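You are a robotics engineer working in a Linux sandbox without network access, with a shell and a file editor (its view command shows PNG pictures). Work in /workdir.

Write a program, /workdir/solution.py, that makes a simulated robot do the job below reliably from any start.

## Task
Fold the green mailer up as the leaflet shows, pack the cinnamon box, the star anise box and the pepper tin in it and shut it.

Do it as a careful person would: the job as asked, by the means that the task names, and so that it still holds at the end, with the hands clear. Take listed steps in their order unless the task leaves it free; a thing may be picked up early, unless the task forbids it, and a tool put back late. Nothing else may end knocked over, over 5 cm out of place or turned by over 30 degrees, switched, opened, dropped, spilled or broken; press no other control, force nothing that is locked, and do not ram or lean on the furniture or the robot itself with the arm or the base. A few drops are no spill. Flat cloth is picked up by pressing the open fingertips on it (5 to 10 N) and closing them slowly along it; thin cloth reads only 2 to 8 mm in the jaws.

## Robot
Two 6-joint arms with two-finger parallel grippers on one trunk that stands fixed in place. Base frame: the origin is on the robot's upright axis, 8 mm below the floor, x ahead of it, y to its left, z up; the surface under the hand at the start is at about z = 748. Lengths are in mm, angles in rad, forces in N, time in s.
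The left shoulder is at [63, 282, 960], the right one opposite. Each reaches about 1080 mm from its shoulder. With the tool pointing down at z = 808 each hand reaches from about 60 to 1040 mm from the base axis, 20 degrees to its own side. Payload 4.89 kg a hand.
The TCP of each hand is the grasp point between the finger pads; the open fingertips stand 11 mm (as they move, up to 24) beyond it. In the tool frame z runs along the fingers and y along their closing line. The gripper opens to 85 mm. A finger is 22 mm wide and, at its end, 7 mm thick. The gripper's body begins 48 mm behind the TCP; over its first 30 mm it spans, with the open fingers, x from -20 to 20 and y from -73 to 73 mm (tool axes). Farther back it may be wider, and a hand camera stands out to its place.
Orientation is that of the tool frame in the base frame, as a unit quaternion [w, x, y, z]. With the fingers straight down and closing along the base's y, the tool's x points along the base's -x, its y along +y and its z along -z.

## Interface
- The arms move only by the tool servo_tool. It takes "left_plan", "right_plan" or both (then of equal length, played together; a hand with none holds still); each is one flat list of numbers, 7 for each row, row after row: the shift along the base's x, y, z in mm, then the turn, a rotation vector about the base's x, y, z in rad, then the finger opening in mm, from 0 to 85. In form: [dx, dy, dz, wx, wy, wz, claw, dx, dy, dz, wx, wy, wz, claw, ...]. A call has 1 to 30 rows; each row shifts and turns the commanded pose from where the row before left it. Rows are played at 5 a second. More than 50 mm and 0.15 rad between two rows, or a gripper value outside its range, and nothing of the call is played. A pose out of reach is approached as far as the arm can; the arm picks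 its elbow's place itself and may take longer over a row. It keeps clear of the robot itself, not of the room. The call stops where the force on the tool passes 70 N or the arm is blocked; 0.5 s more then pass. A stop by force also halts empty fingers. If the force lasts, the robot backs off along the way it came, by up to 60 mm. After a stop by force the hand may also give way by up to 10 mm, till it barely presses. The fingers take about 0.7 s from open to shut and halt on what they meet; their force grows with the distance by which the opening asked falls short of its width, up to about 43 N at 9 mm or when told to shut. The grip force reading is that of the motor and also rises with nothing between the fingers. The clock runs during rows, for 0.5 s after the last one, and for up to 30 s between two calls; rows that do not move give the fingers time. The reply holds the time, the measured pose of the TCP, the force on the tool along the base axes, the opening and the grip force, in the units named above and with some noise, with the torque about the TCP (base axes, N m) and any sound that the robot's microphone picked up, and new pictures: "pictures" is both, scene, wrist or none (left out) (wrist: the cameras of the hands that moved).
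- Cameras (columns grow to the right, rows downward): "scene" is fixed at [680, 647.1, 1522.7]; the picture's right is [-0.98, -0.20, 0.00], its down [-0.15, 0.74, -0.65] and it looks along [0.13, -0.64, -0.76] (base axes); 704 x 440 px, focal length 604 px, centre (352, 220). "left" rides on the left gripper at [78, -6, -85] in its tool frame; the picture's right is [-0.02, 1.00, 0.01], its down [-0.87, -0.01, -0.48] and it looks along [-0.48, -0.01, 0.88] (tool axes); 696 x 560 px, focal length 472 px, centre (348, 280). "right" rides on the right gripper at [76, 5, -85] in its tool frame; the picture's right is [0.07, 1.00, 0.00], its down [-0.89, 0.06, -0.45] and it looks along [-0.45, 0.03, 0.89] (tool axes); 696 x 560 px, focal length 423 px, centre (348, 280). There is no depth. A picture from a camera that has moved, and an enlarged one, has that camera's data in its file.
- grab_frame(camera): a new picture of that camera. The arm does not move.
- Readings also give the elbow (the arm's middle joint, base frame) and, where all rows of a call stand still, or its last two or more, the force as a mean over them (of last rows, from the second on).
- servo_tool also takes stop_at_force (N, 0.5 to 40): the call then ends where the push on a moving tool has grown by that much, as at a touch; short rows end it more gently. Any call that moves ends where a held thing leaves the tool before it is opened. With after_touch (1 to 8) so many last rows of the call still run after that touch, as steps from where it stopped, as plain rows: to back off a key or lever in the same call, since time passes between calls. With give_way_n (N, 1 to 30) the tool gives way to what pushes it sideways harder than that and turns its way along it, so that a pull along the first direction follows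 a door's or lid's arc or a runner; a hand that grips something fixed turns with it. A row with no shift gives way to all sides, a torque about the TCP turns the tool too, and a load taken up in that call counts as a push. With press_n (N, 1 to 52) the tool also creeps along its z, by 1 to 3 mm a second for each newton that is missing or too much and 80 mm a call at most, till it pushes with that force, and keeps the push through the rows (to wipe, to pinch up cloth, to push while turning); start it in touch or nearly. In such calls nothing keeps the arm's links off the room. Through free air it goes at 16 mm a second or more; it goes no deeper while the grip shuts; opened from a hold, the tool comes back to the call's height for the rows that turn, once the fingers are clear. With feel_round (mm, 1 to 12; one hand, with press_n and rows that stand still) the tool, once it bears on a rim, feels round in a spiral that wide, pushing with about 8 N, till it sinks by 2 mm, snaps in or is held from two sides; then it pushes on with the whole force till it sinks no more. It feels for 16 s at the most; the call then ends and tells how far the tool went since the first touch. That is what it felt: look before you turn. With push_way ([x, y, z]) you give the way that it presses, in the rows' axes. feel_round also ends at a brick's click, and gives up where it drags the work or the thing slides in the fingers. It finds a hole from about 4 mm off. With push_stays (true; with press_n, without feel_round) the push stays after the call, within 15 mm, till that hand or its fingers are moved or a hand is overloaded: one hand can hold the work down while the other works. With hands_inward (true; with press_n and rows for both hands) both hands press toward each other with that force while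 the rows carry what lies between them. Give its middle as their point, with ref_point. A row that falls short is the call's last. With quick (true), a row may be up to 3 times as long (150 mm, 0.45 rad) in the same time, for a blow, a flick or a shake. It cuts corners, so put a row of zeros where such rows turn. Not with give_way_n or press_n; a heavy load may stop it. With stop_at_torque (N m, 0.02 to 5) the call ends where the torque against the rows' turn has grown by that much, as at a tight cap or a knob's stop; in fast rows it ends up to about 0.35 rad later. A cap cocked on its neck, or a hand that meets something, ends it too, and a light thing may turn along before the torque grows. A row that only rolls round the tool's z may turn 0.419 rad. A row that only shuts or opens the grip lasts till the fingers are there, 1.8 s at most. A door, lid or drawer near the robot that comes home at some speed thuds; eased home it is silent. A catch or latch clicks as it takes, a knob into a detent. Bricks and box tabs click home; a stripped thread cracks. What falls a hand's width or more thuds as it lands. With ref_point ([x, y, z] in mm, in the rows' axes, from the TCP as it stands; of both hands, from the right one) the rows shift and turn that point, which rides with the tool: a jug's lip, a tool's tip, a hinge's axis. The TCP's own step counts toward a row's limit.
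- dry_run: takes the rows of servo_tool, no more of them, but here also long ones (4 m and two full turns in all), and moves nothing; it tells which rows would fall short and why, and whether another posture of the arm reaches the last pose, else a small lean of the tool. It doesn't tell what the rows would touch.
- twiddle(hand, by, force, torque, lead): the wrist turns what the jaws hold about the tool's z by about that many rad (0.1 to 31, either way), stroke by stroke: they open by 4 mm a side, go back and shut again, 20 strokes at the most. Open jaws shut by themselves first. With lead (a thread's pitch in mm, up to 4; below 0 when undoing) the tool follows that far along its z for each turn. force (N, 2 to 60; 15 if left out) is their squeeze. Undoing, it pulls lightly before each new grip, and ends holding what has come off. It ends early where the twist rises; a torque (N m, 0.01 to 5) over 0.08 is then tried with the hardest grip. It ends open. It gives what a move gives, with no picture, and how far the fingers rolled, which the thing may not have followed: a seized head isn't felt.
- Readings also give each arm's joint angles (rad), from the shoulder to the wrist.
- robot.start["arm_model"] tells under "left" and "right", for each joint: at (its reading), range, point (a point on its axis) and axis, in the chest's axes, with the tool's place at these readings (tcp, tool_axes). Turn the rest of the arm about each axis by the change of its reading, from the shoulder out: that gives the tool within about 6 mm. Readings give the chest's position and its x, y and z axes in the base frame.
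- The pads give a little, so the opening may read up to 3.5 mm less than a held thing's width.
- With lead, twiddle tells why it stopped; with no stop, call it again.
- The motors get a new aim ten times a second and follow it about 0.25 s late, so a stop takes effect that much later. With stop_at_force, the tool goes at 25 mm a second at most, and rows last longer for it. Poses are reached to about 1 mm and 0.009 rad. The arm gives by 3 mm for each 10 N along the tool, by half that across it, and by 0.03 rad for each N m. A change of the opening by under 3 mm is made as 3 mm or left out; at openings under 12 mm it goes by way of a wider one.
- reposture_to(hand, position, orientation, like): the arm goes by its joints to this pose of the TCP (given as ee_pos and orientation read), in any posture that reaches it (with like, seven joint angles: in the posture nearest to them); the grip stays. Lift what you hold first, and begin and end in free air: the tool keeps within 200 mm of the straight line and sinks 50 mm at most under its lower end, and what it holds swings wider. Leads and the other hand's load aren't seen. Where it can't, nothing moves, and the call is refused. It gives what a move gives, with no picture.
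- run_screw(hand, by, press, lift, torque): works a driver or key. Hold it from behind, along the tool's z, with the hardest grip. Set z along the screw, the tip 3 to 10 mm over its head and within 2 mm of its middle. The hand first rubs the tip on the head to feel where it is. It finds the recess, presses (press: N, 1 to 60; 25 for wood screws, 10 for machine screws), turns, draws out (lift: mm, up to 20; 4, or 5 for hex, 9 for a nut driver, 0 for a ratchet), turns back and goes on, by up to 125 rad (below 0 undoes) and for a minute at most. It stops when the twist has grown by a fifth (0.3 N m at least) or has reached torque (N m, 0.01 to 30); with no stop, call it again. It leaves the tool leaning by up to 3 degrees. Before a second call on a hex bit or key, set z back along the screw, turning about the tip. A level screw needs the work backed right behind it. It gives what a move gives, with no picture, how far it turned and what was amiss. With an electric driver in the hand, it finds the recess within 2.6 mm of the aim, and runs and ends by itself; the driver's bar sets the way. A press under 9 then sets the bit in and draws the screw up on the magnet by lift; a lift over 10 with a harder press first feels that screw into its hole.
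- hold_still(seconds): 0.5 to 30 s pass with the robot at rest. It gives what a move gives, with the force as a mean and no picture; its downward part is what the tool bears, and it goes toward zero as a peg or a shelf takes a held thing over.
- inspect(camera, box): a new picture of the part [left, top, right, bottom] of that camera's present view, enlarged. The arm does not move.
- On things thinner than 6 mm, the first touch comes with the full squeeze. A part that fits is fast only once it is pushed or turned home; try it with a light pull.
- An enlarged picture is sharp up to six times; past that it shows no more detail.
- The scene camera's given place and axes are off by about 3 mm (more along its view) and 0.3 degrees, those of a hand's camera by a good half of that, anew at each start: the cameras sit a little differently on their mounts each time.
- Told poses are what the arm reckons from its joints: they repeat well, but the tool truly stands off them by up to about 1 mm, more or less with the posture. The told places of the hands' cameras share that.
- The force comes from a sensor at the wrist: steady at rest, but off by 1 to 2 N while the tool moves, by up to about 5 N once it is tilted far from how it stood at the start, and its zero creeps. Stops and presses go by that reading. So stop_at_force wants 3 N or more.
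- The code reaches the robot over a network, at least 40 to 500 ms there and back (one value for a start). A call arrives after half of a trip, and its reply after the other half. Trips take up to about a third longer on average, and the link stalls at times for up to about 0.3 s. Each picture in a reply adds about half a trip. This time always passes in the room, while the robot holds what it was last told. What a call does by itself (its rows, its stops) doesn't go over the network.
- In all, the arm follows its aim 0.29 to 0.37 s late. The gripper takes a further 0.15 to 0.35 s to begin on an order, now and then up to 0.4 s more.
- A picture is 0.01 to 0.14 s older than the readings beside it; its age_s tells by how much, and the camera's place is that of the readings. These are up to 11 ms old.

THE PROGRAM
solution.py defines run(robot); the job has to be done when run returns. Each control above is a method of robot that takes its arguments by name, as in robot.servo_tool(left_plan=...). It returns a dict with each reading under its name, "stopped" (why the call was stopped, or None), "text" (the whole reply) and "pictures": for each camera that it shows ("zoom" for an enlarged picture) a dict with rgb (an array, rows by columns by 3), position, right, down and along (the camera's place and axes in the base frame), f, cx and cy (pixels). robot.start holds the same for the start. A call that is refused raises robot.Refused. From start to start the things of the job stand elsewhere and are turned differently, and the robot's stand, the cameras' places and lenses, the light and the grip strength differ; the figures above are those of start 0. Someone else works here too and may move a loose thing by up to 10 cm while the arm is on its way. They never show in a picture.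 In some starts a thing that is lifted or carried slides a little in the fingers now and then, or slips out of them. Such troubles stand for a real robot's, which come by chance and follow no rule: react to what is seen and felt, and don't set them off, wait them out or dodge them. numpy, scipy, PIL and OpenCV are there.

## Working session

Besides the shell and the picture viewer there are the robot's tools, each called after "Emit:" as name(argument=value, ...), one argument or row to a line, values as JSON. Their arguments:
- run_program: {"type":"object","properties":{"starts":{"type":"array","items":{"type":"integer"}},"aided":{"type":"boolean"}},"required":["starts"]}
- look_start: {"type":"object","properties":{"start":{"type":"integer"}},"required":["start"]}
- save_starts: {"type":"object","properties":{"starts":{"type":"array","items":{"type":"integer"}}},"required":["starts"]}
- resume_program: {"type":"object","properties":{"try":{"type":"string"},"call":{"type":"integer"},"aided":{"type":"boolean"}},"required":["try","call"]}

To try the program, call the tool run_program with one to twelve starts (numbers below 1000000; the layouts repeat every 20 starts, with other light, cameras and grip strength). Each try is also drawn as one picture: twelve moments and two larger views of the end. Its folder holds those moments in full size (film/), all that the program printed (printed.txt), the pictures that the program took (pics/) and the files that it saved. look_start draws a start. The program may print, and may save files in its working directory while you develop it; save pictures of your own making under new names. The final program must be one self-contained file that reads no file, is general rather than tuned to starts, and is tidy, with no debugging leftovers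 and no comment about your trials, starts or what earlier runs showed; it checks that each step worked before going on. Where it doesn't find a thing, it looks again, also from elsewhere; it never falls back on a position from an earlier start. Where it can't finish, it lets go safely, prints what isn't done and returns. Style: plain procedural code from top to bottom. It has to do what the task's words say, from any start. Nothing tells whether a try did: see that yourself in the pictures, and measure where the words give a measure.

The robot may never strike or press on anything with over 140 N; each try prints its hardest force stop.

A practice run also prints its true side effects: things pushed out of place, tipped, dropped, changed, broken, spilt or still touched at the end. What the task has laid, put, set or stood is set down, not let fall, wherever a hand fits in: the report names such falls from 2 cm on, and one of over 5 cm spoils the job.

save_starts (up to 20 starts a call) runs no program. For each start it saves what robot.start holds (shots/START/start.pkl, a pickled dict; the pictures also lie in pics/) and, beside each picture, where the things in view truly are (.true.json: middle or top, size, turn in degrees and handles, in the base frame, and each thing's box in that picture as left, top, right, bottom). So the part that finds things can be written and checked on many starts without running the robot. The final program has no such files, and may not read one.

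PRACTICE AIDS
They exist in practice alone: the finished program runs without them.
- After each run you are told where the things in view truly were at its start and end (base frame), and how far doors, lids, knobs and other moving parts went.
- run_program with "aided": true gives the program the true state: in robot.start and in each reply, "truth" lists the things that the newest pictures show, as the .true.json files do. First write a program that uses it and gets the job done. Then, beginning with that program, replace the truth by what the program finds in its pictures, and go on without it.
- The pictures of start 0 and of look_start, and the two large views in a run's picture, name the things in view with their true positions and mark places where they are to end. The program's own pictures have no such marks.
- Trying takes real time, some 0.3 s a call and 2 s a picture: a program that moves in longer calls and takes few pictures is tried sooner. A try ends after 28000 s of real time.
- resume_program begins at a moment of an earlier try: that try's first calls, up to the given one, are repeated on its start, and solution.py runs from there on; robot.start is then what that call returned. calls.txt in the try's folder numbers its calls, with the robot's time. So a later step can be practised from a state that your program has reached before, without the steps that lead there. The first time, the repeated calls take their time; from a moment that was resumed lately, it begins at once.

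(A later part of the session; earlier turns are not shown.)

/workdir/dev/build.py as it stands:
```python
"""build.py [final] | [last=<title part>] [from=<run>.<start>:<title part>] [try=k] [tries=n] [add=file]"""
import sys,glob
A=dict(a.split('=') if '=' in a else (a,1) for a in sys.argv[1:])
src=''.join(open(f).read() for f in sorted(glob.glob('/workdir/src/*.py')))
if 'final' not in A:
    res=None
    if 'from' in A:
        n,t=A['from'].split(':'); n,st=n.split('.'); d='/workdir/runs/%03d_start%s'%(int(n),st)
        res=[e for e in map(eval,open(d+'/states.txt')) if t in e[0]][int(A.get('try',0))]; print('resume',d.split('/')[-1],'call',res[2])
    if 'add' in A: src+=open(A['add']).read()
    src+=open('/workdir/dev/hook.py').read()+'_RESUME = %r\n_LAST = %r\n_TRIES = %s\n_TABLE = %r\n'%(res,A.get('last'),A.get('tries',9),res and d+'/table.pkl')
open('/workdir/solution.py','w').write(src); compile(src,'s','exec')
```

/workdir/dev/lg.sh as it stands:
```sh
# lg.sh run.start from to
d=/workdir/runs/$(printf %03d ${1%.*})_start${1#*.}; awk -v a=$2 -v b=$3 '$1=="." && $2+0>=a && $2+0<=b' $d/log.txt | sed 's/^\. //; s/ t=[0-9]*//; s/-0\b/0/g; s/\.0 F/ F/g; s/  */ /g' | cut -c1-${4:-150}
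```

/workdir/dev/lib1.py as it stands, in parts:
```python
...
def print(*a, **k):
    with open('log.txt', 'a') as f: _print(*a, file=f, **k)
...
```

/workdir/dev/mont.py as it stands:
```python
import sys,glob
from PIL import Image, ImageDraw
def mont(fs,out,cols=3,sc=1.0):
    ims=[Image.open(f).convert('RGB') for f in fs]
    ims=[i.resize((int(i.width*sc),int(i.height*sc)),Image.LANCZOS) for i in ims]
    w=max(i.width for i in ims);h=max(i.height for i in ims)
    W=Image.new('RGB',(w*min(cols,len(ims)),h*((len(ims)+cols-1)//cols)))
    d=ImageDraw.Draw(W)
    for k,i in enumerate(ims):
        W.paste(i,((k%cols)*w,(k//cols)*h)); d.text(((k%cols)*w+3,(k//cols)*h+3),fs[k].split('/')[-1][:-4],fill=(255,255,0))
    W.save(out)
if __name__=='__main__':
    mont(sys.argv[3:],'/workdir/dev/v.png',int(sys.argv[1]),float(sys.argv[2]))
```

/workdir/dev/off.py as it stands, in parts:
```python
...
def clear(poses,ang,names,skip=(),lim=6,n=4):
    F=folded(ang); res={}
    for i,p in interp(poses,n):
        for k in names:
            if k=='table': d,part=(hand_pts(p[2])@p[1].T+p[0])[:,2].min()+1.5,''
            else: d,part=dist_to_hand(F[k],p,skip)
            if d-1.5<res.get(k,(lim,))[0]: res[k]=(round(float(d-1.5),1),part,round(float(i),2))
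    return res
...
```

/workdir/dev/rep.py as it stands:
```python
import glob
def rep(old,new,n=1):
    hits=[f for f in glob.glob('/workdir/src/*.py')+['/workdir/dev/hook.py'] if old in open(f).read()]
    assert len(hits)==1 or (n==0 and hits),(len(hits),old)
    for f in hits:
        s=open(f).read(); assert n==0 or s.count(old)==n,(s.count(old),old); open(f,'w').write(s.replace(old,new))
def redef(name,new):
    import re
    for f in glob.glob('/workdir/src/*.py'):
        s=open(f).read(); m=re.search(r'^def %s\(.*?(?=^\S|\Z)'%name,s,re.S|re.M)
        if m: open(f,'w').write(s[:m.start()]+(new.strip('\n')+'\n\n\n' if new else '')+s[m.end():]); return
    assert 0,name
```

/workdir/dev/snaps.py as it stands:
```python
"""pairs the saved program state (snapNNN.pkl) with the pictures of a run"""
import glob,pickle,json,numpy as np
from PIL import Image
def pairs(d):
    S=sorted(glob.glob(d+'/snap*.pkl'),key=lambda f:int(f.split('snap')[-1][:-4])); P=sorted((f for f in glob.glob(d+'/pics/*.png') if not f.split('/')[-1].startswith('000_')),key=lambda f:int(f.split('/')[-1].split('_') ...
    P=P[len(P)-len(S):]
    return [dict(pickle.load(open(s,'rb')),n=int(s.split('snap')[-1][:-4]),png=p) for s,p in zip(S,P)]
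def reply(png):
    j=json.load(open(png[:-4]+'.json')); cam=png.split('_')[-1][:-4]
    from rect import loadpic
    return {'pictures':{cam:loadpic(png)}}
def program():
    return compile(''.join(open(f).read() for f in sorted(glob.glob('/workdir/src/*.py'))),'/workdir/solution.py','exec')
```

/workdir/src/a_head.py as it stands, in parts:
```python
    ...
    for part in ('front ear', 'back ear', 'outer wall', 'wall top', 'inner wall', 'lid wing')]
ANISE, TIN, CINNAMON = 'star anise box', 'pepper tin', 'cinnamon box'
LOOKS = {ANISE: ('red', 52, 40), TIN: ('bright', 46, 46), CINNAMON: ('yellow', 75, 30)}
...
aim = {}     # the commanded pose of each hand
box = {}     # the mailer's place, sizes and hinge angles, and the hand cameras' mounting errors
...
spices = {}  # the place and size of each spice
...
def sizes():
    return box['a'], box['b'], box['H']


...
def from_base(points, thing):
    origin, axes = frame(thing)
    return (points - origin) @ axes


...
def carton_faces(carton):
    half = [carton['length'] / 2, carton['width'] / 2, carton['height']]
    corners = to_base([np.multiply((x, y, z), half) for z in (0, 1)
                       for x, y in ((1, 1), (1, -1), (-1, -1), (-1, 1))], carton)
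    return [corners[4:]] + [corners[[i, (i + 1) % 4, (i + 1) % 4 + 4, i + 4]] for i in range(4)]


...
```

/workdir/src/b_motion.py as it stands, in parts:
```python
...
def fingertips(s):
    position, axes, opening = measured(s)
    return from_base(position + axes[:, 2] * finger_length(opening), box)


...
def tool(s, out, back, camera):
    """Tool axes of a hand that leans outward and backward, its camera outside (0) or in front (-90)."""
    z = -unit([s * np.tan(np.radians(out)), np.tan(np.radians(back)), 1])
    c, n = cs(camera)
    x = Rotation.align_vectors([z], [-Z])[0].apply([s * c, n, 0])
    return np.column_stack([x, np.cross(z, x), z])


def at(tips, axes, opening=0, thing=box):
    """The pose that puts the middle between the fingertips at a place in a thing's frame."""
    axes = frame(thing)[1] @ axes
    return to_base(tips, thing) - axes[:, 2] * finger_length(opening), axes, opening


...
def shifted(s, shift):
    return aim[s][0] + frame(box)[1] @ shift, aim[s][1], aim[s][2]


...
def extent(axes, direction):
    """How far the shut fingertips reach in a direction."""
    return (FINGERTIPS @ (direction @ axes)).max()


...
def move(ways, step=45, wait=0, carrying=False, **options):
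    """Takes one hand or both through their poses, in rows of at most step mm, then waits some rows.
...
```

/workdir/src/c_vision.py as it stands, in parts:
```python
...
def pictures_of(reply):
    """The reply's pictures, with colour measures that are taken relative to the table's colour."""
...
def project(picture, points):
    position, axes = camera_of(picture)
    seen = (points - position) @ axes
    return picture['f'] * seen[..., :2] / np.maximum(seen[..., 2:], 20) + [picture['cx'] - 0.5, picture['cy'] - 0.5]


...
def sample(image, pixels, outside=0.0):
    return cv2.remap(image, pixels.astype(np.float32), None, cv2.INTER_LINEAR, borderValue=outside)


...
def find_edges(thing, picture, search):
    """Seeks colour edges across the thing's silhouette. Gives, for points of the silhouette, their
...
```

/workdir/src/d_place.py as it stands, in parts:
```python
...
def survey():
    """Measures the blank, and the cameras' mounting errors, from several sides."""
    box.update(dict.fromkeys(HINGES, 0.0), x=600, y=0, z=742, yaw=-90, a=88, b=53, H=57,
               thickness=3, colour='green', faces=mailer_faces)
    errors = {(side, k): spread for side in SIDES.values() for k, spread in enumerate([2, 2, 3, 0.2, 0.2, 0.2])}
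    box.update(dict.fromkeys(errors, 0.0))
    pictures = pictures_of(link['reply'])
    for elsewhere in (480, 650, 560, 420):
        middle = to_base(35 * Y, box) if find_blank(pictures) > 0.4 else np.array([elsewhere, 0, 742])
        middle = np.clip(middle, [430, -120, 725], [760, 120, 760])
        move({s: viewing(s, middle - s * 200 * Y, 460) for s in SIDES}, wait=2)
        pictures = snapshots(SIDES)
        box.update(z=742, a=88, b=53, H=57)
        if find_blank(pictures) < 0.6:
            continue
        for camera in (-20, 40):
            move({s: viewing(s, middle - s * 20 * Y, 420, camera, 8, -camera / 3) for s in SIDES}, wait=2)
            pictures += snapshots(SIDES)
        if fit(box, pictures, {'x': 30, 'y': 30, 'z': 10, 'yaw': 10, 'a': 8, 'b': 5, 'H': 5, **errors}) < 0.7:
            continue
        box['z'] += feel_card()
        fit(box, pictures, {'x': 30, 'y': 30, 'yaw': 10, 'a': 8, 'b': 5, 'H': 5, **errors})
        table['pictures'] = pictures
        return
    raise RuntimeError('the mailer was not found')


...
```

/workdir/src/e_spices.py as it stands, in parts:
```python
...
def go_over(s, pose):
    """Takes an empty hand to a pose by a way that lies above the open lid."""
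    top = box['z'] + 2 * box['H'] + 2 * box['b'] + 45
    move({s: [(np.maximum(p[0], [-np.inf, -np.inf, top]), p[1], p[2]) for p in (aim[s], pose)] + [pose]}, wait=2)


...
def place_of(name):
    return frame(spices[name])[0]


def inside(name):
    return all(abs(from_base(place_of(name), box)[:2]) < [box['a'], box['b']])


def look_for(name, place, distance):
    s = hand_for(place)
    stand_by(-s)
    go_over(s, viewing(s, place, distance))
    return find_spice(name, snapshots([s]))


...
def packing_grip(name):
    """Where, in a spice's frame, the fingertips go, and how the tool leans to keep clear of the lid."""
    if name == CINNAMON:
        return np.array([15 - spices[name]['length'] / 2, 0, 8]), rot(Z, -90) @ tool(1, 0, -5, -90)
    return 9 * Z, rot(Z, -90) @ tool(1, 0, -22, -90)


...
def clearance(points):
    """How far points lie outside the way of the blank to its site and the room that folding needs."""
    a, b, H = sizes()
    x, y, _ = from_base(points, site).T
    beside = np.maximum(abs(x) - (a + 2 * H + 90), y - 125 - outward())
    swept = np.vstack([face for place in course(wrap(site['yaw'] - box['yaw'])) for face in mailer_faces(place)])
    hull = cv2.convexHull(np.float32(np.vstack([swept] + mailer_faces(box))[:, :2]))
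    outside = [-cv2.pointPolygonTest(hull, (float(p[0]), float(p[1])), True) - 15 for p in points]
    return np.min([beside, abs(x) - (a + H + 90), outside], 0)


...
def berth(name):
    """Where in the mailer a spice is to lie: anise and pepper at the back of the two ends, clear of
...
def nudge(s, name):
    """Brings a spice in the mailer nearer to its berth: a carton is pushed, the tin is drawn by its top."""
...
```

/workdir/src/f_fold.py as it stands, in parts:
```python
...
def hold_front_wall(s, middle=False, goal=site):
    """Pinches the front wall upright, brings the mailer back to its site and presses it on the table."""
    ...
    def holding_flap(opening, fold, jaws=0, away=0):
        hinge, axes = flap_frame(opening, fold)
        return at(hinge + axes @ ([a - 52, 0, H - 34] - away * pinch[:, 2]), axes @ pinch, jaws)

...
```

```bash
cd /workdir && cat > /tmp/t.py <<'EOF'
import sys; sys.path.insert(0,'/workdir/dev')
from snaps import *
P=[p for p in pairs('/workdir/runs/055_start118') if 385<p['n']<400]
G={}; exec(program(),G)
for p in P:
    G['box'].update(p['box'],faces=G['mailer_faces']); G['spices'].clear()
    r=G['find_spice'](G['CINNAMON'],G['pictures_of'](reply(p['png'])))
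    print(p['n'],p['png'],r,{k:round(v) for k,v in G['spices'].get(G['CINNAMON'],{}).items() if k in('x','y','yaw','length','width')},p['T']['cinnamon box']['centre'])
import os
os.system('python3 dev/mont.py 3 0.6 '+' '.join(p['png'] for p in P))
EOF
python3 /tmp/t.py
```

```text
386 /workdir/runs/055_start118/pics/441_left.png False {} [465.0, 6.0, 746.0]
388 /workdir/runs/055_start118/pics/443_left.png False {} [465.0, 6.0, 746.0]
391 /workdir/runs/055_start118/pics/446_right.png False {} [465.0, 6.0, 746.0]
393 /workdir/runs/055_start118/pics/448_right.png False {} [465.0, 6.0, 746.0]
395 /workdir/runs/055_start118/pics/450_right.png True {'x': 465, 'y': 10, 'yaw': 0, 'length': 78, 'width': 28} [465.0, 6.0, 746.0]
398 /workdir/runs/055_start118/pics/454_left.png True {'x': 478, 'y': 6, 'yaw': 0, 'length': 75, 'width': 33} [465.0, 6.0, 746.0]
```

View /workdir/dev/v.png

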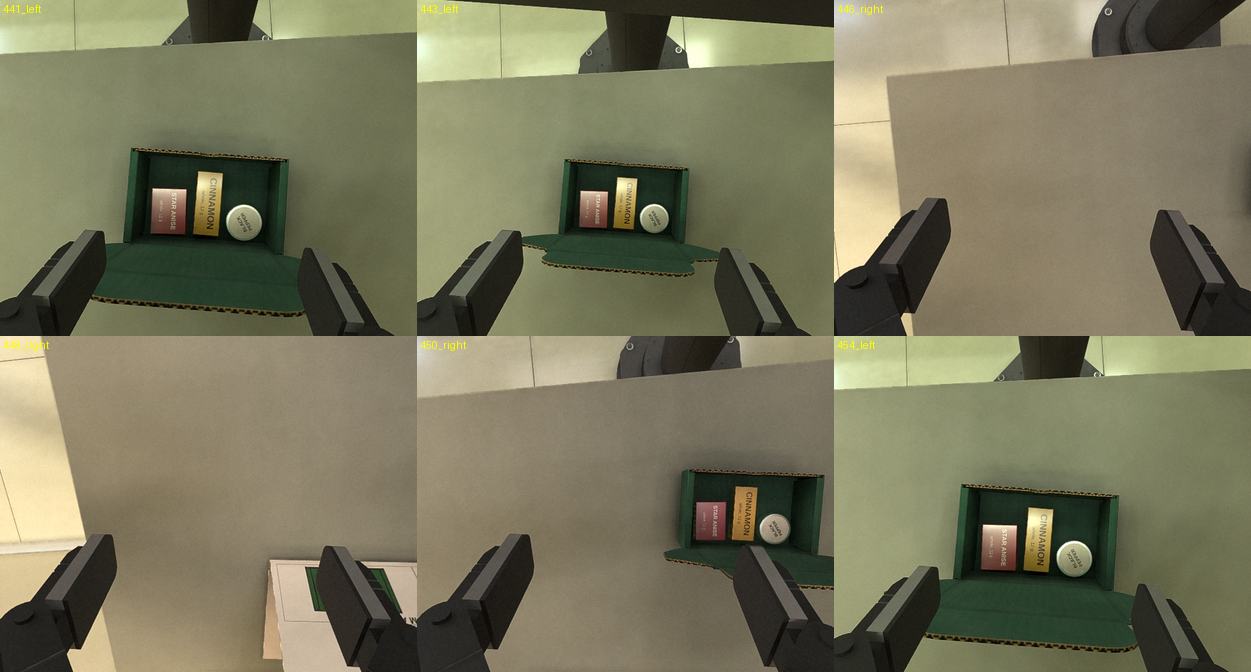

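```bash
cd /workdir && sh dev/lg.sh 55.118 540 560 | cut -c1-120; sh dev/lg.sh 50.118 423 434 | cut -c1-120; sh dev/lg.sh 55.121 449 462 | cut -c1-120
```

```text
540 look:2 R[1 -82 77] w30.1 F[1 -1 1] L[-145 46 107] w47.9 F[-1 2 -5] box -1 -1 1
541 look:6 R[165 -63 267] w84.7 F[0 0 1] L[-164 -63 267] w85 F[-1 1 -1] l=2 box -1 -1 1
544 shut_lid:18 R[0 65 178] w58.1 F[0 -1 1] L[-175 90 52] w0 F[-2 2 -4] box 1 -1 1
545 shut_lid:20 R[0 -10 114] w58.1 F[1 1 1] l=9 tf=69 box 0 -21 1
546 shut_lid:21 L[5 62 38] w0 F[-2 1 -4] l=7 box 1 -24 1
547 shut_lid:24 R[-1 -13 107] w48.6 F[0 3 10] l=-4 tf=87 box 0 -46 1
548 shut_lid:24 R[-1 -15 100] w49.7 F[0 0 16] l=5 tf=95 box 0 -46 1
549 shut_lid:24 R[-1 -19 96] w50 F[3 -2 25] l=15 tf=97 box 0 -46 1 tilt 1
550 shut_lid:24 R[-1 -24 86] w52.5 F[2 -1 17] l=26 box 0 -45 1 tilt 4
551 shut_lid:24 R[-1 -26 75] w45.1 F[0 4 14] l=23 tf=119 box 0 -46 1
552 shut_lid:26 R[-2 -26 82] w45.8 F[1 7 24] l=7 box -1 -51 1
553 shut_lid:26 R[-2 -27 82] w45.8 F[3 3 41] box -1 -51 1
554 shut_lid:26 R[-2 -28 81] w45.5 F[6 -1 55] l=9 tf=120 box -1 -51 1
555 shut_lid:26 R[-3 -26 81] w44.8 F[7 -1 65] l=11 box -1 -51 1 tilt 1
556 shut_lid:27 R[-3 -26 80] w44.4 F[7 -1 65] tf=123 box -1 -51 1
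557 shut_lid:29 R[-1 -34 111] w42.7 F[0 -1 -1] L[5 87 37] w0 F[-1 1 -4] l=4 box 0 -62 1
558 shut_lid:30 R[79 -34 151] w42.7 F[0 0 -1] L[-54 86 137] w0 F[-1 1 -5] box 80 -63 1
559 withdraw:8 R[79 -34 154] w55.3 F[0 0 1] l=9 tf=82 box 81 -54 1
560 withdraw:9 R[79 -35 223] w54.9 F[1 0 0] tf=69 box 81 -54 1
424 shut_lid:18 R[0 66 179] w58.4 F[0 0 1] L[-175 89 53] w0 F[-1 1 -4] box 0 0 1
425 shut_lid:20 R[0 -9 116] w58.8 F[0 0 3] l=43 tf=74 box 0 0 1
426 shut_lid:21 L[5 61 38] w0 F[0 4 -3] box 0 -1 1
427 shut_lid:23 R[0 -15 104] w44.1 F[-1 -3 4] l=46 tf=96 box 0 -2 1
428 shut_lid:23 R[0 -17 93] w36.8 F[0 -3 5] l=51 tf=117 box 0 -1 1
429 shut_lid:23 R[0 -19 85] w35.3 F[0 -2 5] l=54 tf=121 box 0 -2 1
430 shut_lid:23 R[0 -24 78] w36 F[-1 -2 6] l=61 tf=117 box 0 -2 1
431 shut_lid:25 R[0 -29 79] w43.8 F[2 1 3] l=65 tf=90 box 0 -3 1
432 shut_lid:25 R[-1 -32 72] w42.7 F[1 -1 2] l=73 tf=80 box -1 -2 1
433 shut_lid:25 R[0 -32 68] w42.3 F[-1 -1 4] L[5 62 37] w0 F[-1 1 -4] l=76 tf=74 box 0 -1 1
434 shut_lid:25 R[0 -32 62] w41.6 F[0 -2 4] l=82 tf=66 box 0 -1 1
449 shut_lid:18 R[0 69 189] w58.5 F[-1 0 0] L[-186 96 57] w0 F[-1 -1 1] box 1 -1 0
450 shut_lid:20 R[0 -12 124] w58.5 F[-1 -1 2] l=44 tf=73 box 0 -1 0
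451 shut_lid:21 L[3 68 43] w0 F[-1 -1 0] box 0 0 0
452 shut_lid:24 R[0 -20 109] w45.3 F[-1 -4 4] l=50 tf=87 box 0 1 0
453 shut_lid:24 R[-1 -22 99] w38.1 F[-2 -6 4] l=56 tf=106 box 0 2 0
454 shut_lid:24 R[0 -24 89] w35.1 F[-2 -5 2] l=61 tf=113 box 0 3 0
455 shut_lid:24 R[0 -28 82] w37.5 F[-2 -2 3] l=64 tf=107 box 0 1 0
456 shut_lid:24 R[0 -32 72] w37.5 F[-2 -3 3] l=72 tf=102 box 0 1 0
457 shut_lid:26 R[0 -36 75] w42 F[-1 -1 2] l=75 box 0 -2 0
458 shut_lid:26 R[0 -38 67] w42.3 F[-1 -1 4] l=82 tf=97 box 0 -2 0
459 shut_lid:26 R[0 -38 60] w42 F[-1 -2 3] l=88 tf=91 box 0 -2 0
460 shut_lid:26 R[0 -38 55] w42.3 F[0 -1 6] l=92 tf=88 box 0 -2 0
461 shut_lid:27 box 0 -2 0
462 shut_lid:29 R[0 -38 113] w42 F[-1 -1 0] L[3 93 42] w0 F[-1 -1 0] box 0 -2 0
```

```bash
cd /workdir && cat > dev/bench_spice.py <<'EOF'
import sys; sys.path.insert(0,'/workdir/dev')
from snaps import *
from multiprocessing import Pool
def one(d):
    G={}; exec(program(),G); out=[]
    try: P=pairs(d)
    except Exception: return out
    for p in P:
        if p.get('by') not in ('look_for','pick','survey','locate','seek') or 'a' not in p['box']: continue
        G['box'].clear(); G['box'].update(p['box'],faces=G['mailer_faces'])
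        if p['by']=='survey':
            L=[q for q in P if q.get('by')=='look']
            if not L: continue
            G['box'].update(L[0]['box'])
        pics=G['pictures_of'](reply(p['png']))
        if not pics: continue
        for name in G['LOOKS']:
            T=p['T'].get(name); G['spices'].clear()
            vis=False; ins=False
            if T:
                c=np.array(T['centre'],float); ring=c+[[0,0,8],[30,0,8],[-30,0,8],[0,30,8],[0,-30,8]]
                uv=G['project'](pics[0],ring); vis=bool((G['sample'](pics[0]['hidden'],uv[None],1.0)<.5).mean()>.7 and G['sample'](pics[0]['hidden'],uv[None],1.0)[0,0]<.5 and (uv>0).all() and (uv<[696,560]).all())
                ins=bool(all(abs(G['from_base'](c,G['box'])[:2])<[G['box']['a'],G['box']['b']]))
            r=G['find_spice'](name,pics); e=None
            if r:
                S=G['spices'][name]; e=float(np.hypot(S['x']-T['centre'][0],S['y']-T['centre'][1])) if T else 999
            out.append(dict(png=p['png'],by=p['by'],name=name,vis=vis,ins=ins,e=e,tilt=T and T['tilt'],S=r and {k:S[k] for k in('x','y','yaw','length','width','height')},T=T))
    return out
if __name__=='__main__':
    D=[d for d in sorted(glob.glob('/workdir/runs/*')) if int(d.split('/')[-1][:3])>=int(sys.argv[1])]
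    R=sum(Pool(2).map(one,D),[]); pickle.dump(R,open('/tmp/bs.pkl','wb'))
    for name in ('star anise box','pepper tin','cinnamon box'):
        for ins in (0,1):
            A=[r for r in R if r['name']==name and r['vis'] and r['ins']==ins]; E=np.array([r['e'] for r in A if r['e'] is not None])
            print(name[:4],'in' if ins else 'out',len(A),'missed',len(A)-len(E),'>3:',(E>3).sum(),'>6:',(E>6).sum(),'>30:',(E>30).sum(),'med %.1f'%np.median(E))
        print('   out of view:',sum(r['name']==name and not r['vis'] for r in R),'false',sum(r['name']==name and not r['vis'] and (r['e'] or 0)>15 for r in R))
EOF
time python3 dev/bench_spice.py 44
```

```text
star out 226 missed 0 >3: 4 >6: 2 >30: 0 med 1.0
star in 73 missed 6 >3: 12 >6: 0 >30: 0 med 2.1
   out of view: 356 false 1
pepp out 256 missed 8 >3: 13 >6: 1 >30: 1 med 1.2
pepp in 56 missed 6 >3: 5 >6: 1 >30: 1 med 0.8
   out of view: 343 false 2
cinn out 257 missed 6 >3: 18 >6: 1 >30: 0 med 1.1
cinn in 28 missed 9 >3: 18 >6: 9 >30: 0 med 5.9
   out of view: 370 false 2
real	0m43.959s
user	1m10.870s
sys	0m4.018s
```

```bash
cd /workdir && cat > dev/bs_show.py <<'EOF'
import pickle,sys,os,numpy as np
R=pickle.load(open('/tmp/bs.pkl','rb'))
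B=[r for r in R if (r['vis'] and (r['e'] is None or r['e']>(5 if r['by']!='survey' else 12)) or not r['vis'] and (r['e'] or 0)>15)]
for r in B: print(r['png'].split('runs/')[1].replace('_start','.').replace('/pics/',' ')[:-4],r['by'],r['name'][:4],'vis'*r['vis'],'in'*r['ins'],r['e'] and round(r['e']),r['tilt'],end=' | ')
EOF
python3 dev/bs_show.py
```

```text
045.21 043_left seek pepp vis  None 0 | 045.3 006_right survey cinn vis  None 0 | 045.37 029_left pick pepp vis  None 0 | 045.37 040_left seek cinn vis  6 0 | 047.11 382_left pick cinn vis  None 0 | 047.57 029_left pick pepp vis  None 0 | 047.8 011_left survey cinn vis  None 0 | 048.100 009_right survey pepp vis  None 0 | 048.100 056_left seek cinn vis  15 0 | 048.101 064_left pick pepp vis  None 0 | 048.104 011_left survey cinn vis  None 0 | 048.110 063_left pick cinn   21 0 | 050.114 424_left pick pepp vis in None 0 | 050.114 430_left pick pepp vis in None 0 | 050.114 443_left pick pepp vis in None 0 | 050.114 449_left pick pepp vis in None 0 | 050.115 009_right survey cinn vis  None 0 | 050.115 029_right pick pepp vis  None 0 | 050.124 010_left survey cinn vis  None 0 | 050.130 003_left survey pepp   392 0 | 050.130 010_left survey pepp vis  None 0 | 053.114 391_left look_for star vis  28 10 | 053.114 410_left look_for star vis  29 10 | 053.114 412_left pick star   29 10 | 053.114 462_left look_for pepp vis  172 0 | 053.114 464_left pick pepp   172 0 | 053.114 506_right look_for star vis in None 180 | 053.114 506_right look_for cinn vis in 13 0 | 053.114 511_right look_for star vis in None 180 | 053.114 511_right look_for cinn vis in 10 0 | 053.114 516_right look_for star vis in None 180 | 053.114 516_right look_for cinn vis in 10 0 | 053.114 522_right look_for star vis in None 180 | 053.114 522_right look_for cinn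 vis in 10 0 | 054.114 458_right look_for cinn vis in 9 90 | 054.114 464_right look_for cinn vis in 6 90 | 054.114 469_right look_for cinn vis in 7 90 | 054.114 474_right look_for cinn vis in 6 90 | 055.117 009_right survey pepp vis  None 0 | 055.118 441_left look_for cinn vis in None 0 | 055.118 443_left look_for cinn vis in None 0 | 055.118 454_left look_for cinn vis in 13 0 | 055.118 459_left look_for cinn vis in None 0 | 055.118 461_left look_for cinn vis in None 0 | 055.118 471_left look_for cinn vis in 17 0 | 055.118 476_left look_for star vis in None 0 | 055.118 476_left look_for pepp vis in None 0 | 055.118 476_left look_for cinn vis in None 0 | 055.118 479_left look_for star vis in None 0 | 055.118 479_left look_for pepp vis in None 0 | 055.118 479_left look_for cinn vis in None 0 | 055.118 486_right look_for pepp vis in 56 0 | 055.118 489_left look_for cinn vis in None 0 | 055.118 493_left look_for cinn vis in None 0 | 055.118 497_left look_for cinn vis in None 0 | 055.121 006_right survey cinn   29 0 | 
```

```bash
cd /workdir && python3 dev/mont.py 4 0.48 runs/045_start21/pics/043_left.png runs/045_start37/pics/029_left.png runs/047_start11/pics/382_left.png runs/048_start100/pics/056_left.png runs/048_start110/pics/063_left.png runs/050_start130/pics/003_left.png runs/055_start118/pics/486_right.png runs/047_start8/pics/011_left.png
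```

```text
(no output)
```

View /workdir/dev/v.png

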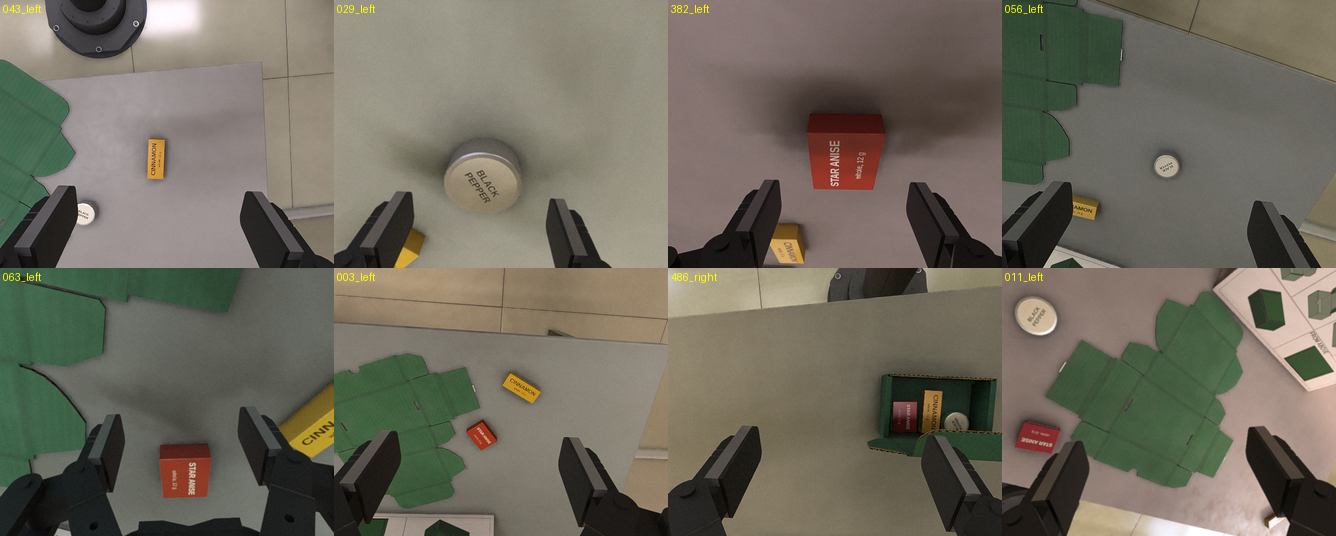

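```bash
cd /workdir && cat > /tmp/e.py <<'EOF'
import sys; sys.path.insert(0,'dev')
from rep import rep, redef
redef('pictures_of', '''def pictures_of(reply):
    """The reply's pictures, with colour measures that are taken relative to the table's colour.
    Glare washes yellow out, so what is very bright next to yellow counts as yellow."""
    result = []
    for camera, picture in reply['pictures'].items():
        log = np.log(cv2.GaussianBlur(picture['rgb'].astype(np.float32), (0, 0), 0.7) + 6)
        tint, bright = log[..., 1:2] - log[..., ::2], log.mean(2)
        plain = (bright > 4.1) & (abs(tint - [-0.06, 0.12]) < [0.2, 0.3]).all(2)
        if not plain.any():
            continue
        green, warm = np.moveaxis(tint - np.median(tint[plain], 0), 2, 0)
        bright = bright - np.median(bright[plain])
        card = (green > 0.17) & (warm > -0.05)
        hidden = (bright < -0.8) & (abs(green) < 0.17)
        votes = np.where(card, 1, np.where(hidden, 0, -1)).astype(np.float32)
        cuts = cv2.morphologyEx(np.clip(green, 0, 0.3), cv2.MORPH_BLACKHAT, np.ones((9, 9)))
        yellow = np.clip(warm, 0, 0.7) * (green < 0.04) * (warm > -1.5 * green - 0.1)
        glare = np.clip(2 * (bright - 0.25), 0, 0.6) * cv2.dilate(np.uint8(yellow > 0.25), np.ones((61, 61)))
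        result.append(dict(
            picture, camera=camera, axes=np.column_stack([picture['right'], picture['down'], picture['along']]),
            cuts=3 * cv2.GaussianBlur(cuts, (0, 0), 1.5), hidden=hidden.astype(np.float32),
            bright=np.clip(bright, -0.5, 1) - 2 * np.clip(green - 0.15, 0, 0.3),
            green=np.clip(green, 0, 0.4), red=np.clip(-green, 0, 0.7) * (warm < 0.1 - 1.2 * green),
            yellow=np.maximum(yellow, glare * (green < 0.04)),
            votes=cv2.resize(votes, None, fx=0.25, fy=0.25, interpolation=cv2.INTER_AREA)))
    return result
''')
EOF
python3 /tmp/e.py; python3 dev/bench_spice.py 44; python3 dev/bs_show.py | tr '|' '\n' | grep cinn | tr '\n' '|'
cat > /tmp/t.py <<'EOF'
import sys; sys.path.insert(0,'/workdir/dev')
from snaps import *
import cv2
P=[p for p in pairs('/workdir/runs/055_start118') if p['n'] in (386,388,398)]
G={}; exec(program(),G); ims=[]
for p in P:
    q=G['pictures_of'](reply(p['png']))[0]
    ims.append(np.vstack([q['rgb'][240:420,230:470],np.uint8(np.dstack([q['yellow']*360]*3))[240:420,230:470]]))
Image.fromarray(cv2.resize(np.hstack(ims),None,fx=1.5,fy=1.5)).save('dev/v.png')
q=G['pictures_of'](reply(P[0]['png']))[0]; print(q['rgb'][290:395:12,340],q['rgb'][355,400],q['rgb'][200,340])
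EOF
python3 /tmp/t.py
```

```text
star out 226 missed 0 >3: 4 >6: 2 >30: 0 med 1.0
star in 73 missed 6 >3: 12 >6: 0 >30: 0 med 2.1
   out of view: 356 false 1
pepp out 256 missed 8 >3: 13 >6: 1 >30: 1 med 1.2
pepp in 56 missed 6 >3: 5 >6: 1 >30: 1 med 0.8
   out of view: 343 false 2
cinn out 257 missed 4 >3: 18 >6: 1 >30: 0 med 1.1
cinn in 28 missed 2 >3: 16 >6: 7 >30: 0 med 3.5
   out of view: 370 false 4
 045.3 006_right survey cinn vis  None 0 | 045.37 040_left seek cinn vis  6 0 | 047.11 382_left pick cinn vis  None 0 | 047.8 011_left survey cinn vis  None 0 | 048.100 056_left seek cinn vis  15 0 | 048.110 063_left pick cinn   21 0 | 050.115 009_right survey cinn vis  None 0 | 050.124 052_left seek cinn vis  5 0 | 050.124 084_right seek cinn   621 0 | 053.114 506_right look_for cinn vis in 13 0 | 053.114 511_right look_for cinn vis in 10 0 | 053.114 516_right look_for cinn vis in 10 0 | 053.114 522_right look_for cinn vis in 10 0 | 054.114 458_right look_for cinn vis in 9 90 | 054.114 464_right look_for cinn vis in 6 90 | 054.114 469_right look_for cinn vis in 7 90 | 054.114 474_right look_for cinn vis in 6 90 | 055.118 476_left look_for cinn vis in 5 0 | 055.118 484_right look_for cinn  in 782 0 | 055.118 493_left look_for cinn vis in None 0 | 055.118 497_left look_for cinn vis in None 0 | 055.121 006_right survey cinn   29 0 |[[193 176 118]
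 [239 232 174]
 [236 227 165]
 [167 156 105]
 [190 170 102]
 [154 131  69]
 [138 113  51]
 [118  96  35]
 [103  82  19]] [177 175 136] [121 127  96]
```

View /workdir/dev/v.png

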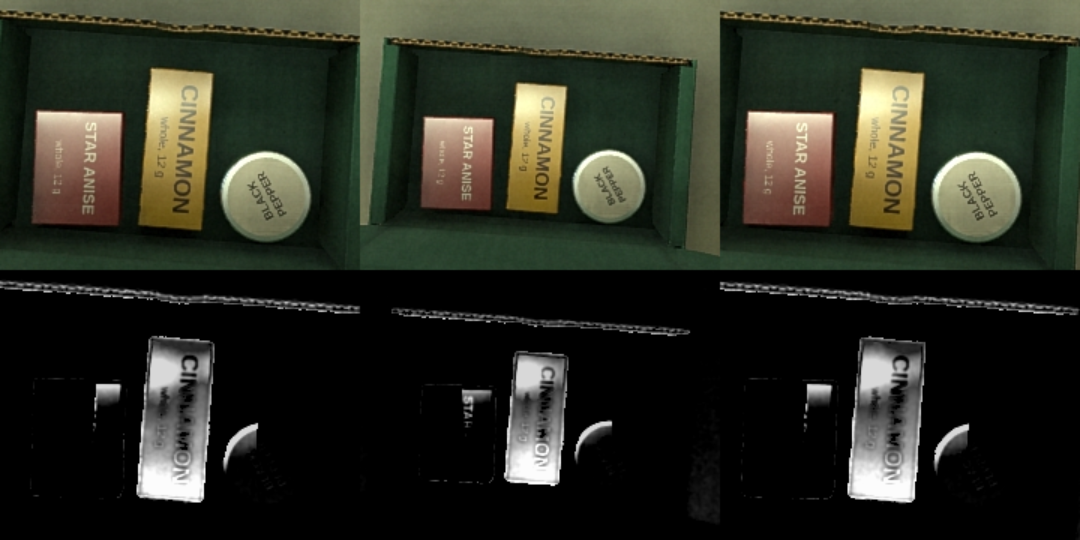

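```bash
cd /workdir && cat > /tmp/t.py <<'EOF'
import sys; sys.path.insert(0,'/workdir/dev')
from snaps import *
import cv2
R=[r for r in pickle.load(open('/tmp/bs.pkl','rb')) if (r['e'] or 0)>300]
G={}; exec(program(),G); ims=[]
for r in R:
    q=G['pictures_of'](reply(r['png']))[0]; uv=G['project'](q,np.array([r['S']['x'],r['S']['y'],750.])); im=q['rgb'].copy(); cv2.circle(im,tuple(map(int,uv)),45,(255,0,255),2)
    print(r['name'],{k:round(v) for k,v in r['S'].items()})
    ims.append(np.vstack([im,np.uint8(np.dstack([q['yellow']*360]*3))]))
Image.fromarray(cv2.resize(np.hstack(ims),None,fx=.5,fy=.5,interpolation=cv2.INTER_AREA)).save('dev/v.png')
EOF
python3 /tmp/t.py
```

```text
cinnamon box {'x': 958, 'y': -49, 'yaw': 15, 'length': 74, 'width': 30, 'height': 18}
pepper tin {'x': 1011, 'y': 28, 'yaw': 0, 'length': 46, 'width': 46, 'height': 18}
cinnamon box {'x': 947, 'y': -612, 'yaw': 95, 'length': 75, 'width': 30, 'height': 18}
```

View /workdir/dev/v.png

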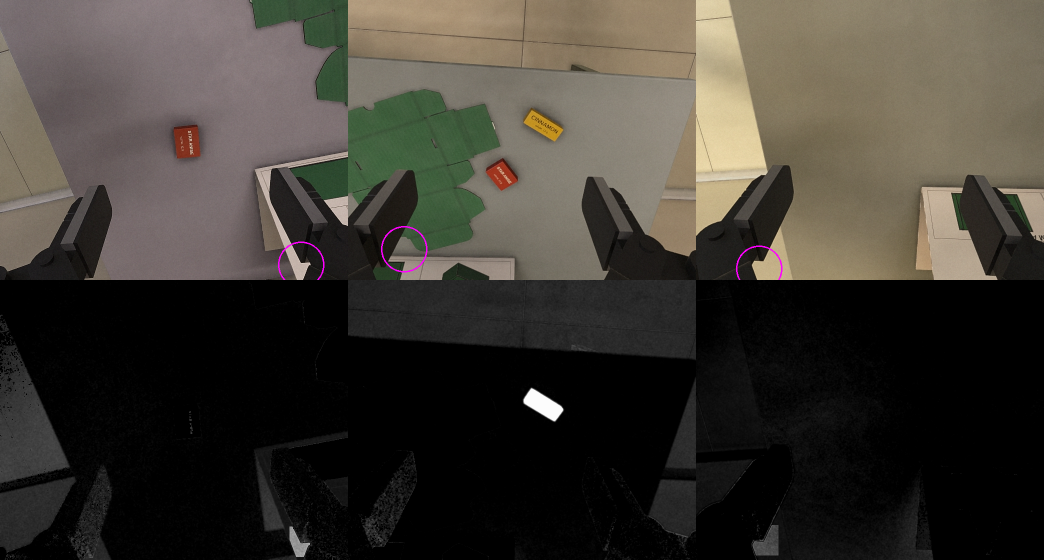

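```bash
cd /workdir && cat > /tmp/e.py <<'EOF'
import sys; sys.path.insert(0,'dev')
from rep import rep, redef
rep("""            if score > best:
                handy""", """            covered = sample(picture['hidden'], project(picture, spice['faces'](spice)[0][None]), 1.0).mean()
            if score > best and covered < 0.3:
                handy""")
redef('nudge', '''def nudge(s, name):
    """Brings a spice in the mailer nearer to its berth: a carton is pushed, the tin is drawn by its top."""
    a, b, H = sizes()

    def finger(place, z):
        x, y = np.clip(place[:2], [24 - a, 16 - b], [a - 24, b - 28])
        axes = tool(1, -x / 4, -(y + 30) / 3.5, -90)
        return at([x, y, z + extent(axes, -Z)], axes)

    start, goal = from_base(place_of(name), box), berth(name)
    if name != TIN:
        way = np.sign(goal - start) * X if abs(goal[0] - start[0]) > 5 else Y
        rear = ((start - from_base(np.vstack(carton_faces(spices[name])), box)) @ way).max() + 12
        start, goal = start - (rear + 3) * way, start + ((goal - start) @ way - rear) * way
    go_over(s, finger(start * X - 10 * Y, H + 50))
    move({s: finger(start, H + 10)}, step=20, wait=2)
    move({s: finger(start, 7)}, step=4, stop_at_force=3)
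    z = fingertips(s)[2] - extent(aim[s][1], -Z) + (-2 if name == TIN else 2)
    move({s: [finger(start, z), finger(goal, z)]}, step=3, stop_at_force=12)
    move({s: [shifted(s, 25 * Z), finger(goal * X - 10 * Y, H + 50)]}, step=15)
''')
rep("""            if all(abs(place - berth(name))[:2] < [6, 8]) or nudges == 3:
                return""", """            front = from_base(np.vstack(spices[name]['faces'](spices[name])), box)[:, 1].min()
            if abs(place - berth(name))[0] < 6 and front > 12 - box['b'] or nudges == 3:
                return""")
rep('''    """Gets a spice into its berth, wherever it falls or is moved on the way."""''',
    '''    """Gets a spice into its berth, clear of the wings and the flap, wherever it falls or is moved on the way."""''')
EOF
python3 /tmp/e.py; python3 dev/bench_spice.py 44; python3 dev/bs_show.py | tr '|' '\n' | grep -v "053.114\|054.114\|pick" | tr '\n' '|'; grep -h -o "pack cinn.*" runs/0[45]*/log.txt | cut -c1-70 | sed 's/.*lies//' | tr '\n' ';'
```

```text
star out 226 missed 1 >3: 4 >6: 2 >30: 0 med 1.0
star in 73 missed 26 >3: 13 >6: 3 >30: 0 med 2.2
   out of view: 356 false 1
pepp out 256 missed 8 >3: 13 >6: 1 >30: 1 med 1.2
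pepp in 56 missed 6 >3: 5 >6: 1 >30: 1 med 0.8
   out of view: 343 false 2
cinn out 257 missed 18 >3: 15 >6: 0 >30: 0 med 1.1
cinn in 28 missed 12 >3: 7 >6: 1 >30: 0 med 1.7
   out of view: 370 false 0
045.21 006_right survey cinn vis  None 0 | 045.21 043_left seek pepp vis  None 0 | 045.3 006_right survey cinn vis  None 0 | 045.3 072_left seek cinn vis  None 0 | 045.37 040_left seek cinn vis  6 0 | 047.57 007_left survey star vis  None 0 | 047.8 011_left survey cinn vis  None 0 | 048.100 009_right survey pepp vis  None 0 | 048.100 010_left survey cinn vis  None 0 | 048.100 056_left seek cinn vis  None 0 | 048.104 045_right survey cinn vis  None 0 | 048.104 047_left survey cinn vis  None 0 | 048.104 081_right survey cinn vis  None 0 | 048.104 082_left survey cinn vis  None 0 | 050.115 009_right survey cinn vis  None 0 | 050.124 052_left seek cinn vis  5 0 | 050.130 003_left survey pepp   392 0 | 050.130 010_left survey pepp vis  None 0 | 052.114 441_right look_for star vis in None 180 | 052.114 464_left look_for star vis in 6 180 | 052.114 583_left look_for star vis in None 180 | 052.114 603_left look_for star vis in None 180 | 055.114 383_right look_for star vis in None 0 | 055.114 404_left look_for star vis in None 0 | 055.114 426_left look_for cinn vis in None 0 | 055.117 009_right survey pepp vis  None 0 | 055.117 388_right look_for star vis in None 0 | 055.117 431_right look_for star vis in None 0 | 055.118 383_left look_for cinn vis  None 0 | 055.118 420_left look_for star vis in None 0 | 055.118 441_left look_for star vis in None 0 | 055.118 443_left look_for star vis in 9 0 | 055.118 450_right look_for star vis in None 0 | 055.118 450_right look_for cinn vis in None 0 | 055.118 454_left look_for star vis in 7 0 | 055.118 459_left look_for star vis in None 0 | 055.118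 461_left look_for star vis in None 0 | 055.118 468_right look_for cinn vis in None 0 | 055.118 476_left look_for star vis in None 0 | 055.118 476_left look_for pepp vis in None 0 | 055.118 476_left look_for cinn vis in 5 0 | 055.118 479_left look_for star vis in None 0 | 055.118 479_left look_for pepp vis in None 0 | 055.118 486_right look_for star vis in None 0 | 055.118 486_right look_for pepp vis in 56 0 | 055.118 491_left look_for star vis in None 0 | 055.118 491_left look_for cinn vis in None 0 | 055.118 493_left look_for cinn vis in None 0 | 055.118 497_left look_for cinn vis in None 0 | 055.118 499_left look_for star vis in None 0 | 055.121 409_right look_for star vis in None 0 | 055.121 452_right look_for star vis in 8 0 | | 0 6 9 yaw 0 tilt 0 aim 1 4; 1 5 11 yaw 0 tilt 0 aim 1 4; 0 4 11 yaw 0 tilt 0 aim -0 4; -4 3 11 yaw 0 tilt 0 aim -1 4; 1 4 11 yaw -1 tilt 0 aim 1 4; -1 4 10 yaw 0 tilt 0 aim -2 4; 1 3 10 yaw 0 tilt 0 aim 1 4; 2 4 11 yaw 0 tilt 0 aim 3 4; 1 5 11 yaw 0 tilt 0 aim 0 4; 1 5 10 yaw 0 tilt 0 aim 3 4; -1 4 11 yaw 0 tilt 0 aim -1 4; 0 6 9 yaw 0 tilt 0 aim 1 4; 0 6 10 yaw 1 tilt 0 aim 1 4; 1 3 11 yaw -1 tilt 0 aim 1 4; -0 3 11 yaw -1 tilt 0 aim -0 4; 1 4 11 yaw -1 tilt 0 aim 1 4; -1 4 11 yaw 0 tilt 0 aim -2 4; -0 4 10 yaw 0 tilt 0 aim 0 4; -1 4 11 yaw 0 tilt 0 aim -1 4; -2 4 12 yaw 0 tilt 0 aim -1 4; 55 -18 28 yaw -1 tilt 0 aim 1 4; 77 -13 15 yaw 0 tilt 90 aim -0 4; 0 4 11 yaw 0 tilt 0 aim -0 4; 2 5 11 yaw 0 tilt 0 aim 2 4; -2 8 11 yaw -1 tilt 0 aim -2 4; -1 4 9 yaw 1 tilt 0 aim 1 4;
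```

```bash
cd /workdir && cat > /tmp/e.py <<'EOF'
import sys; sys.path.insert(0,'dev')
from rep import rep, redef
rep("""            covered = sample(picture['hidden'], project(picture, spice['faces'](spice)[0][None]), 1.0).mean()
            if score > best and covered < 0.3:
""", """            outline = cv2.convexHull(np.float32(project(picture, np.vstack(spice['faces'](spice)))))
            spice['cov'] = 6 * find_edges(spice, picture, 4)[4].sum() / cv2.arcLength(outline, True); spice['score']=score
            if score > best:
""")
EOF
python3 /tmp/e.py; sed -i "s/'width','height')}/'width','height','cov','score') if k in S}/" dev/bench_spice.py; python3 dev/bench_spice.py 44 >/dev/null; python3 - <<'EOF'
import pickle,numpy as np
R=[r for r in pickle.load(open('/tmp/bs.pkl','rb')) if r['S']]
for r in sorted(R,key=lambda r:r['S']['cov'])[:32]: print(r['name'][:4],r['by'][:4],'in'*r['ins'],'%.2f %.2f e%.0f'%(r['S']['cov'],r['S']['score'],r['e']),end=' | ')
print(); print([(r['name'][:4],round(r['S']['cov'],2),round(r['S']['score'],2),round(r['e'])) for r in R if r['e']>20])
print(np.percentile([r['S']['score'] for r in R],[1,2,5,10,50]))
EOF
```

```text
star pick  0.34 1.00 e4 | cinn pick  0.40 0.57 e21 | cinn seek  0.51 0.74 e621 | pepp look in 0.54 0.73 e56 | cinn look  0.55 0.56 e14 | star pick  0.60 1.00 e1 | cinn seek  0.62 0.56 e15 | cinn surv  0.65 0.99 e3 | pepp surv  0.66 0.75 e392 | cinn surv  0.68 0.59 e29 | star surv  0.72 1.00 e2 | pepp look in 0.72 0.99 e0 | cinn pick  0.73 0.97 e1 | pepp pick  0.73 0.99 e1 | cinn look in 0.75 0.66 e782 | star look in 0.75 0.96 e4 | star surv  0.76 1.00 e1 | pepp look in 0.76 0.74 e4 | pepp surv  0.76 0.69 e3 | pepp look in 0.76 0.72 e1 | pepp look in 0.77 0.66 e1 | pepp pick  0.77 0.91 e1 | pepp look  0.78 0.89 e1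 | pepp look  0.78 0.86 e1 | pepp surv  0.79 1.00 e1 | cinn surv  0.79 1.00 e3 | pepp look  0.80 0.89 e1 | pepp look in 0.80 0.94 e1 | pepp look in 0.80 0.98 e1 | pepp look  0.80 0.92 e2 | pepp look in 0.80 0.98 e0 | cinn surv  0.80 1.00 e1 | 
[('cinn', np.float64(0.4), np.float64(0.57), 21), ('cinn', np.float64(0.51), np.float64(0.74), 621), ('pepp', np.float64(0.66), np.float64(0.75), 392), ('star', np.float64(1.55), np.float64(1.0), 28), ('star', np.float64(1.94), np.float64(1.0), 29), ('star', np.float64(1.76), np.float64(1.0), 29), ('pepp', np.float64(0.84), np.float64(0.99), 172), ('pepp', np.float64(1.08), np.float64(0.89), 172), ('cinn', np.float64(0.75), np.float64(0.66), 782), ('pepp', np.float64(0.54), np.float64(0.73), 56), ('cinn', np.float64(0.68), np.float64(0.59), 29)]
[0.64927861 0.71195896 0.80829591 0.85862926 0.98321489]
```

```bash
cd /workdir && cat > /tmp/e.py <<'EOF'
import sys; sys.path.insert(0,'dev')
from rep import rep, redef
rep("""            spice['cov'] = 6 * find_edges(spice, picture, 4)[4].sum() / cv2.arcLength(outline, True); spice['score']=score
""", """            score *= min(6 * find_edges(spice, picture, 4)[4].sum() / cv2.arcLength(outline, True), 1)
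""")
EOF
python3 /tmp/e.py; python3 dev/bench_spice.py 44; python3 dev/bs_show.py | tr '|' '\n' | grep -v "053.114\|054.114\|pick\|survey" | tr '\n' '|'; python3 dev/build.py "from=55.118:pack the cinn"
```

```text
star out 226 missed 0 >3: 4 >6: 2 >30: 0 med 1.0
star in 73 missed 6 >3: 12 >6: 0 >30: 0 med 2.1
   out of view: 356 false 1
pepp out 256 missed 8 >3: 13 >6: 1 >30: 1 med 1.2
pepp in 56 missed 9 >3: 4 >6: 0 >30: 0 med 0.7
   out of view: 343 false 1
cinn out 257 missed 5 >3: 17 >6: 0 >30: 0 med 1.1
cinn in 28 missed 2 >3: 16 >6: 7 >30: 0 med 3.5
   out of view: 370 false 0
045.21 043_left seek pepp vis  None 0 | 045.37 040_left seek cinn vis  6 0 | 048.100 056_left seek cinn vis  None 0 | 050.124 052_left seek cinn vis  5 0 | 055.118 476_left look_for star vis in None 0 | 055.118 476_left look_for pepp vis in None 0 | 055.118 476_left look_for cinn vis in 5 0 | 055.118 479_left look_for star vis in None 0 | 055.118 479_left look_for pepp vis in None 0 | 055.118 486_right look_for pepp vis in None 0 | 055.118 491_left look_for pepp vis in None 0 | 055.118 493_left look_for cinn vis in None 0 | 055.118 497_left look_for cinn vis in None 0 | |resume 055_start118 call 370
```

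```bash
cd /workdir && cat > /tmp/e.py <<'EOF'
import sys; sys.path.insert(0,'dev')
from rep import rep, redef
rep("""    hold_front_wall(-1)
    move({1: [at([a + 90, 0, H + 2 * b + 60], pinch, 50), holding_flap(90, 0, 50, 70), holding_flap(90, 0, 50)]},
         step=25, wait=1)
    move({1: holding_flap(90, 0)}, wait=4)
    move({1: [holding_flap(90 + 0.4 * fold, fold) for fold in range(20, 101, 20)]}, step=8, wait=3)
""", """    bent = np.clip(box['tuck flap'], 0, 55)
    hold_front_wall(-1)
    move({1: [at([a + 90, 0, H + 2 * b + 60], pinch, 50), holding_flap(90, bent, 50, 70), holding_flap(90, bent, 50)]},
         step=25, wait=1)
    move({1: holding_flap(90, bent)}, wait=4)
    move({1: [holding_flap(*angles) for angles in np.linspace([90, bent], [130, 100], 6)[1:]]}, step=8, wait=3)
""")
EOF
python3 /tmp/e.py; python3 dev/build.py "from=55.118:pack the cinn"
```

```text
resume 055_start118 call 370
```

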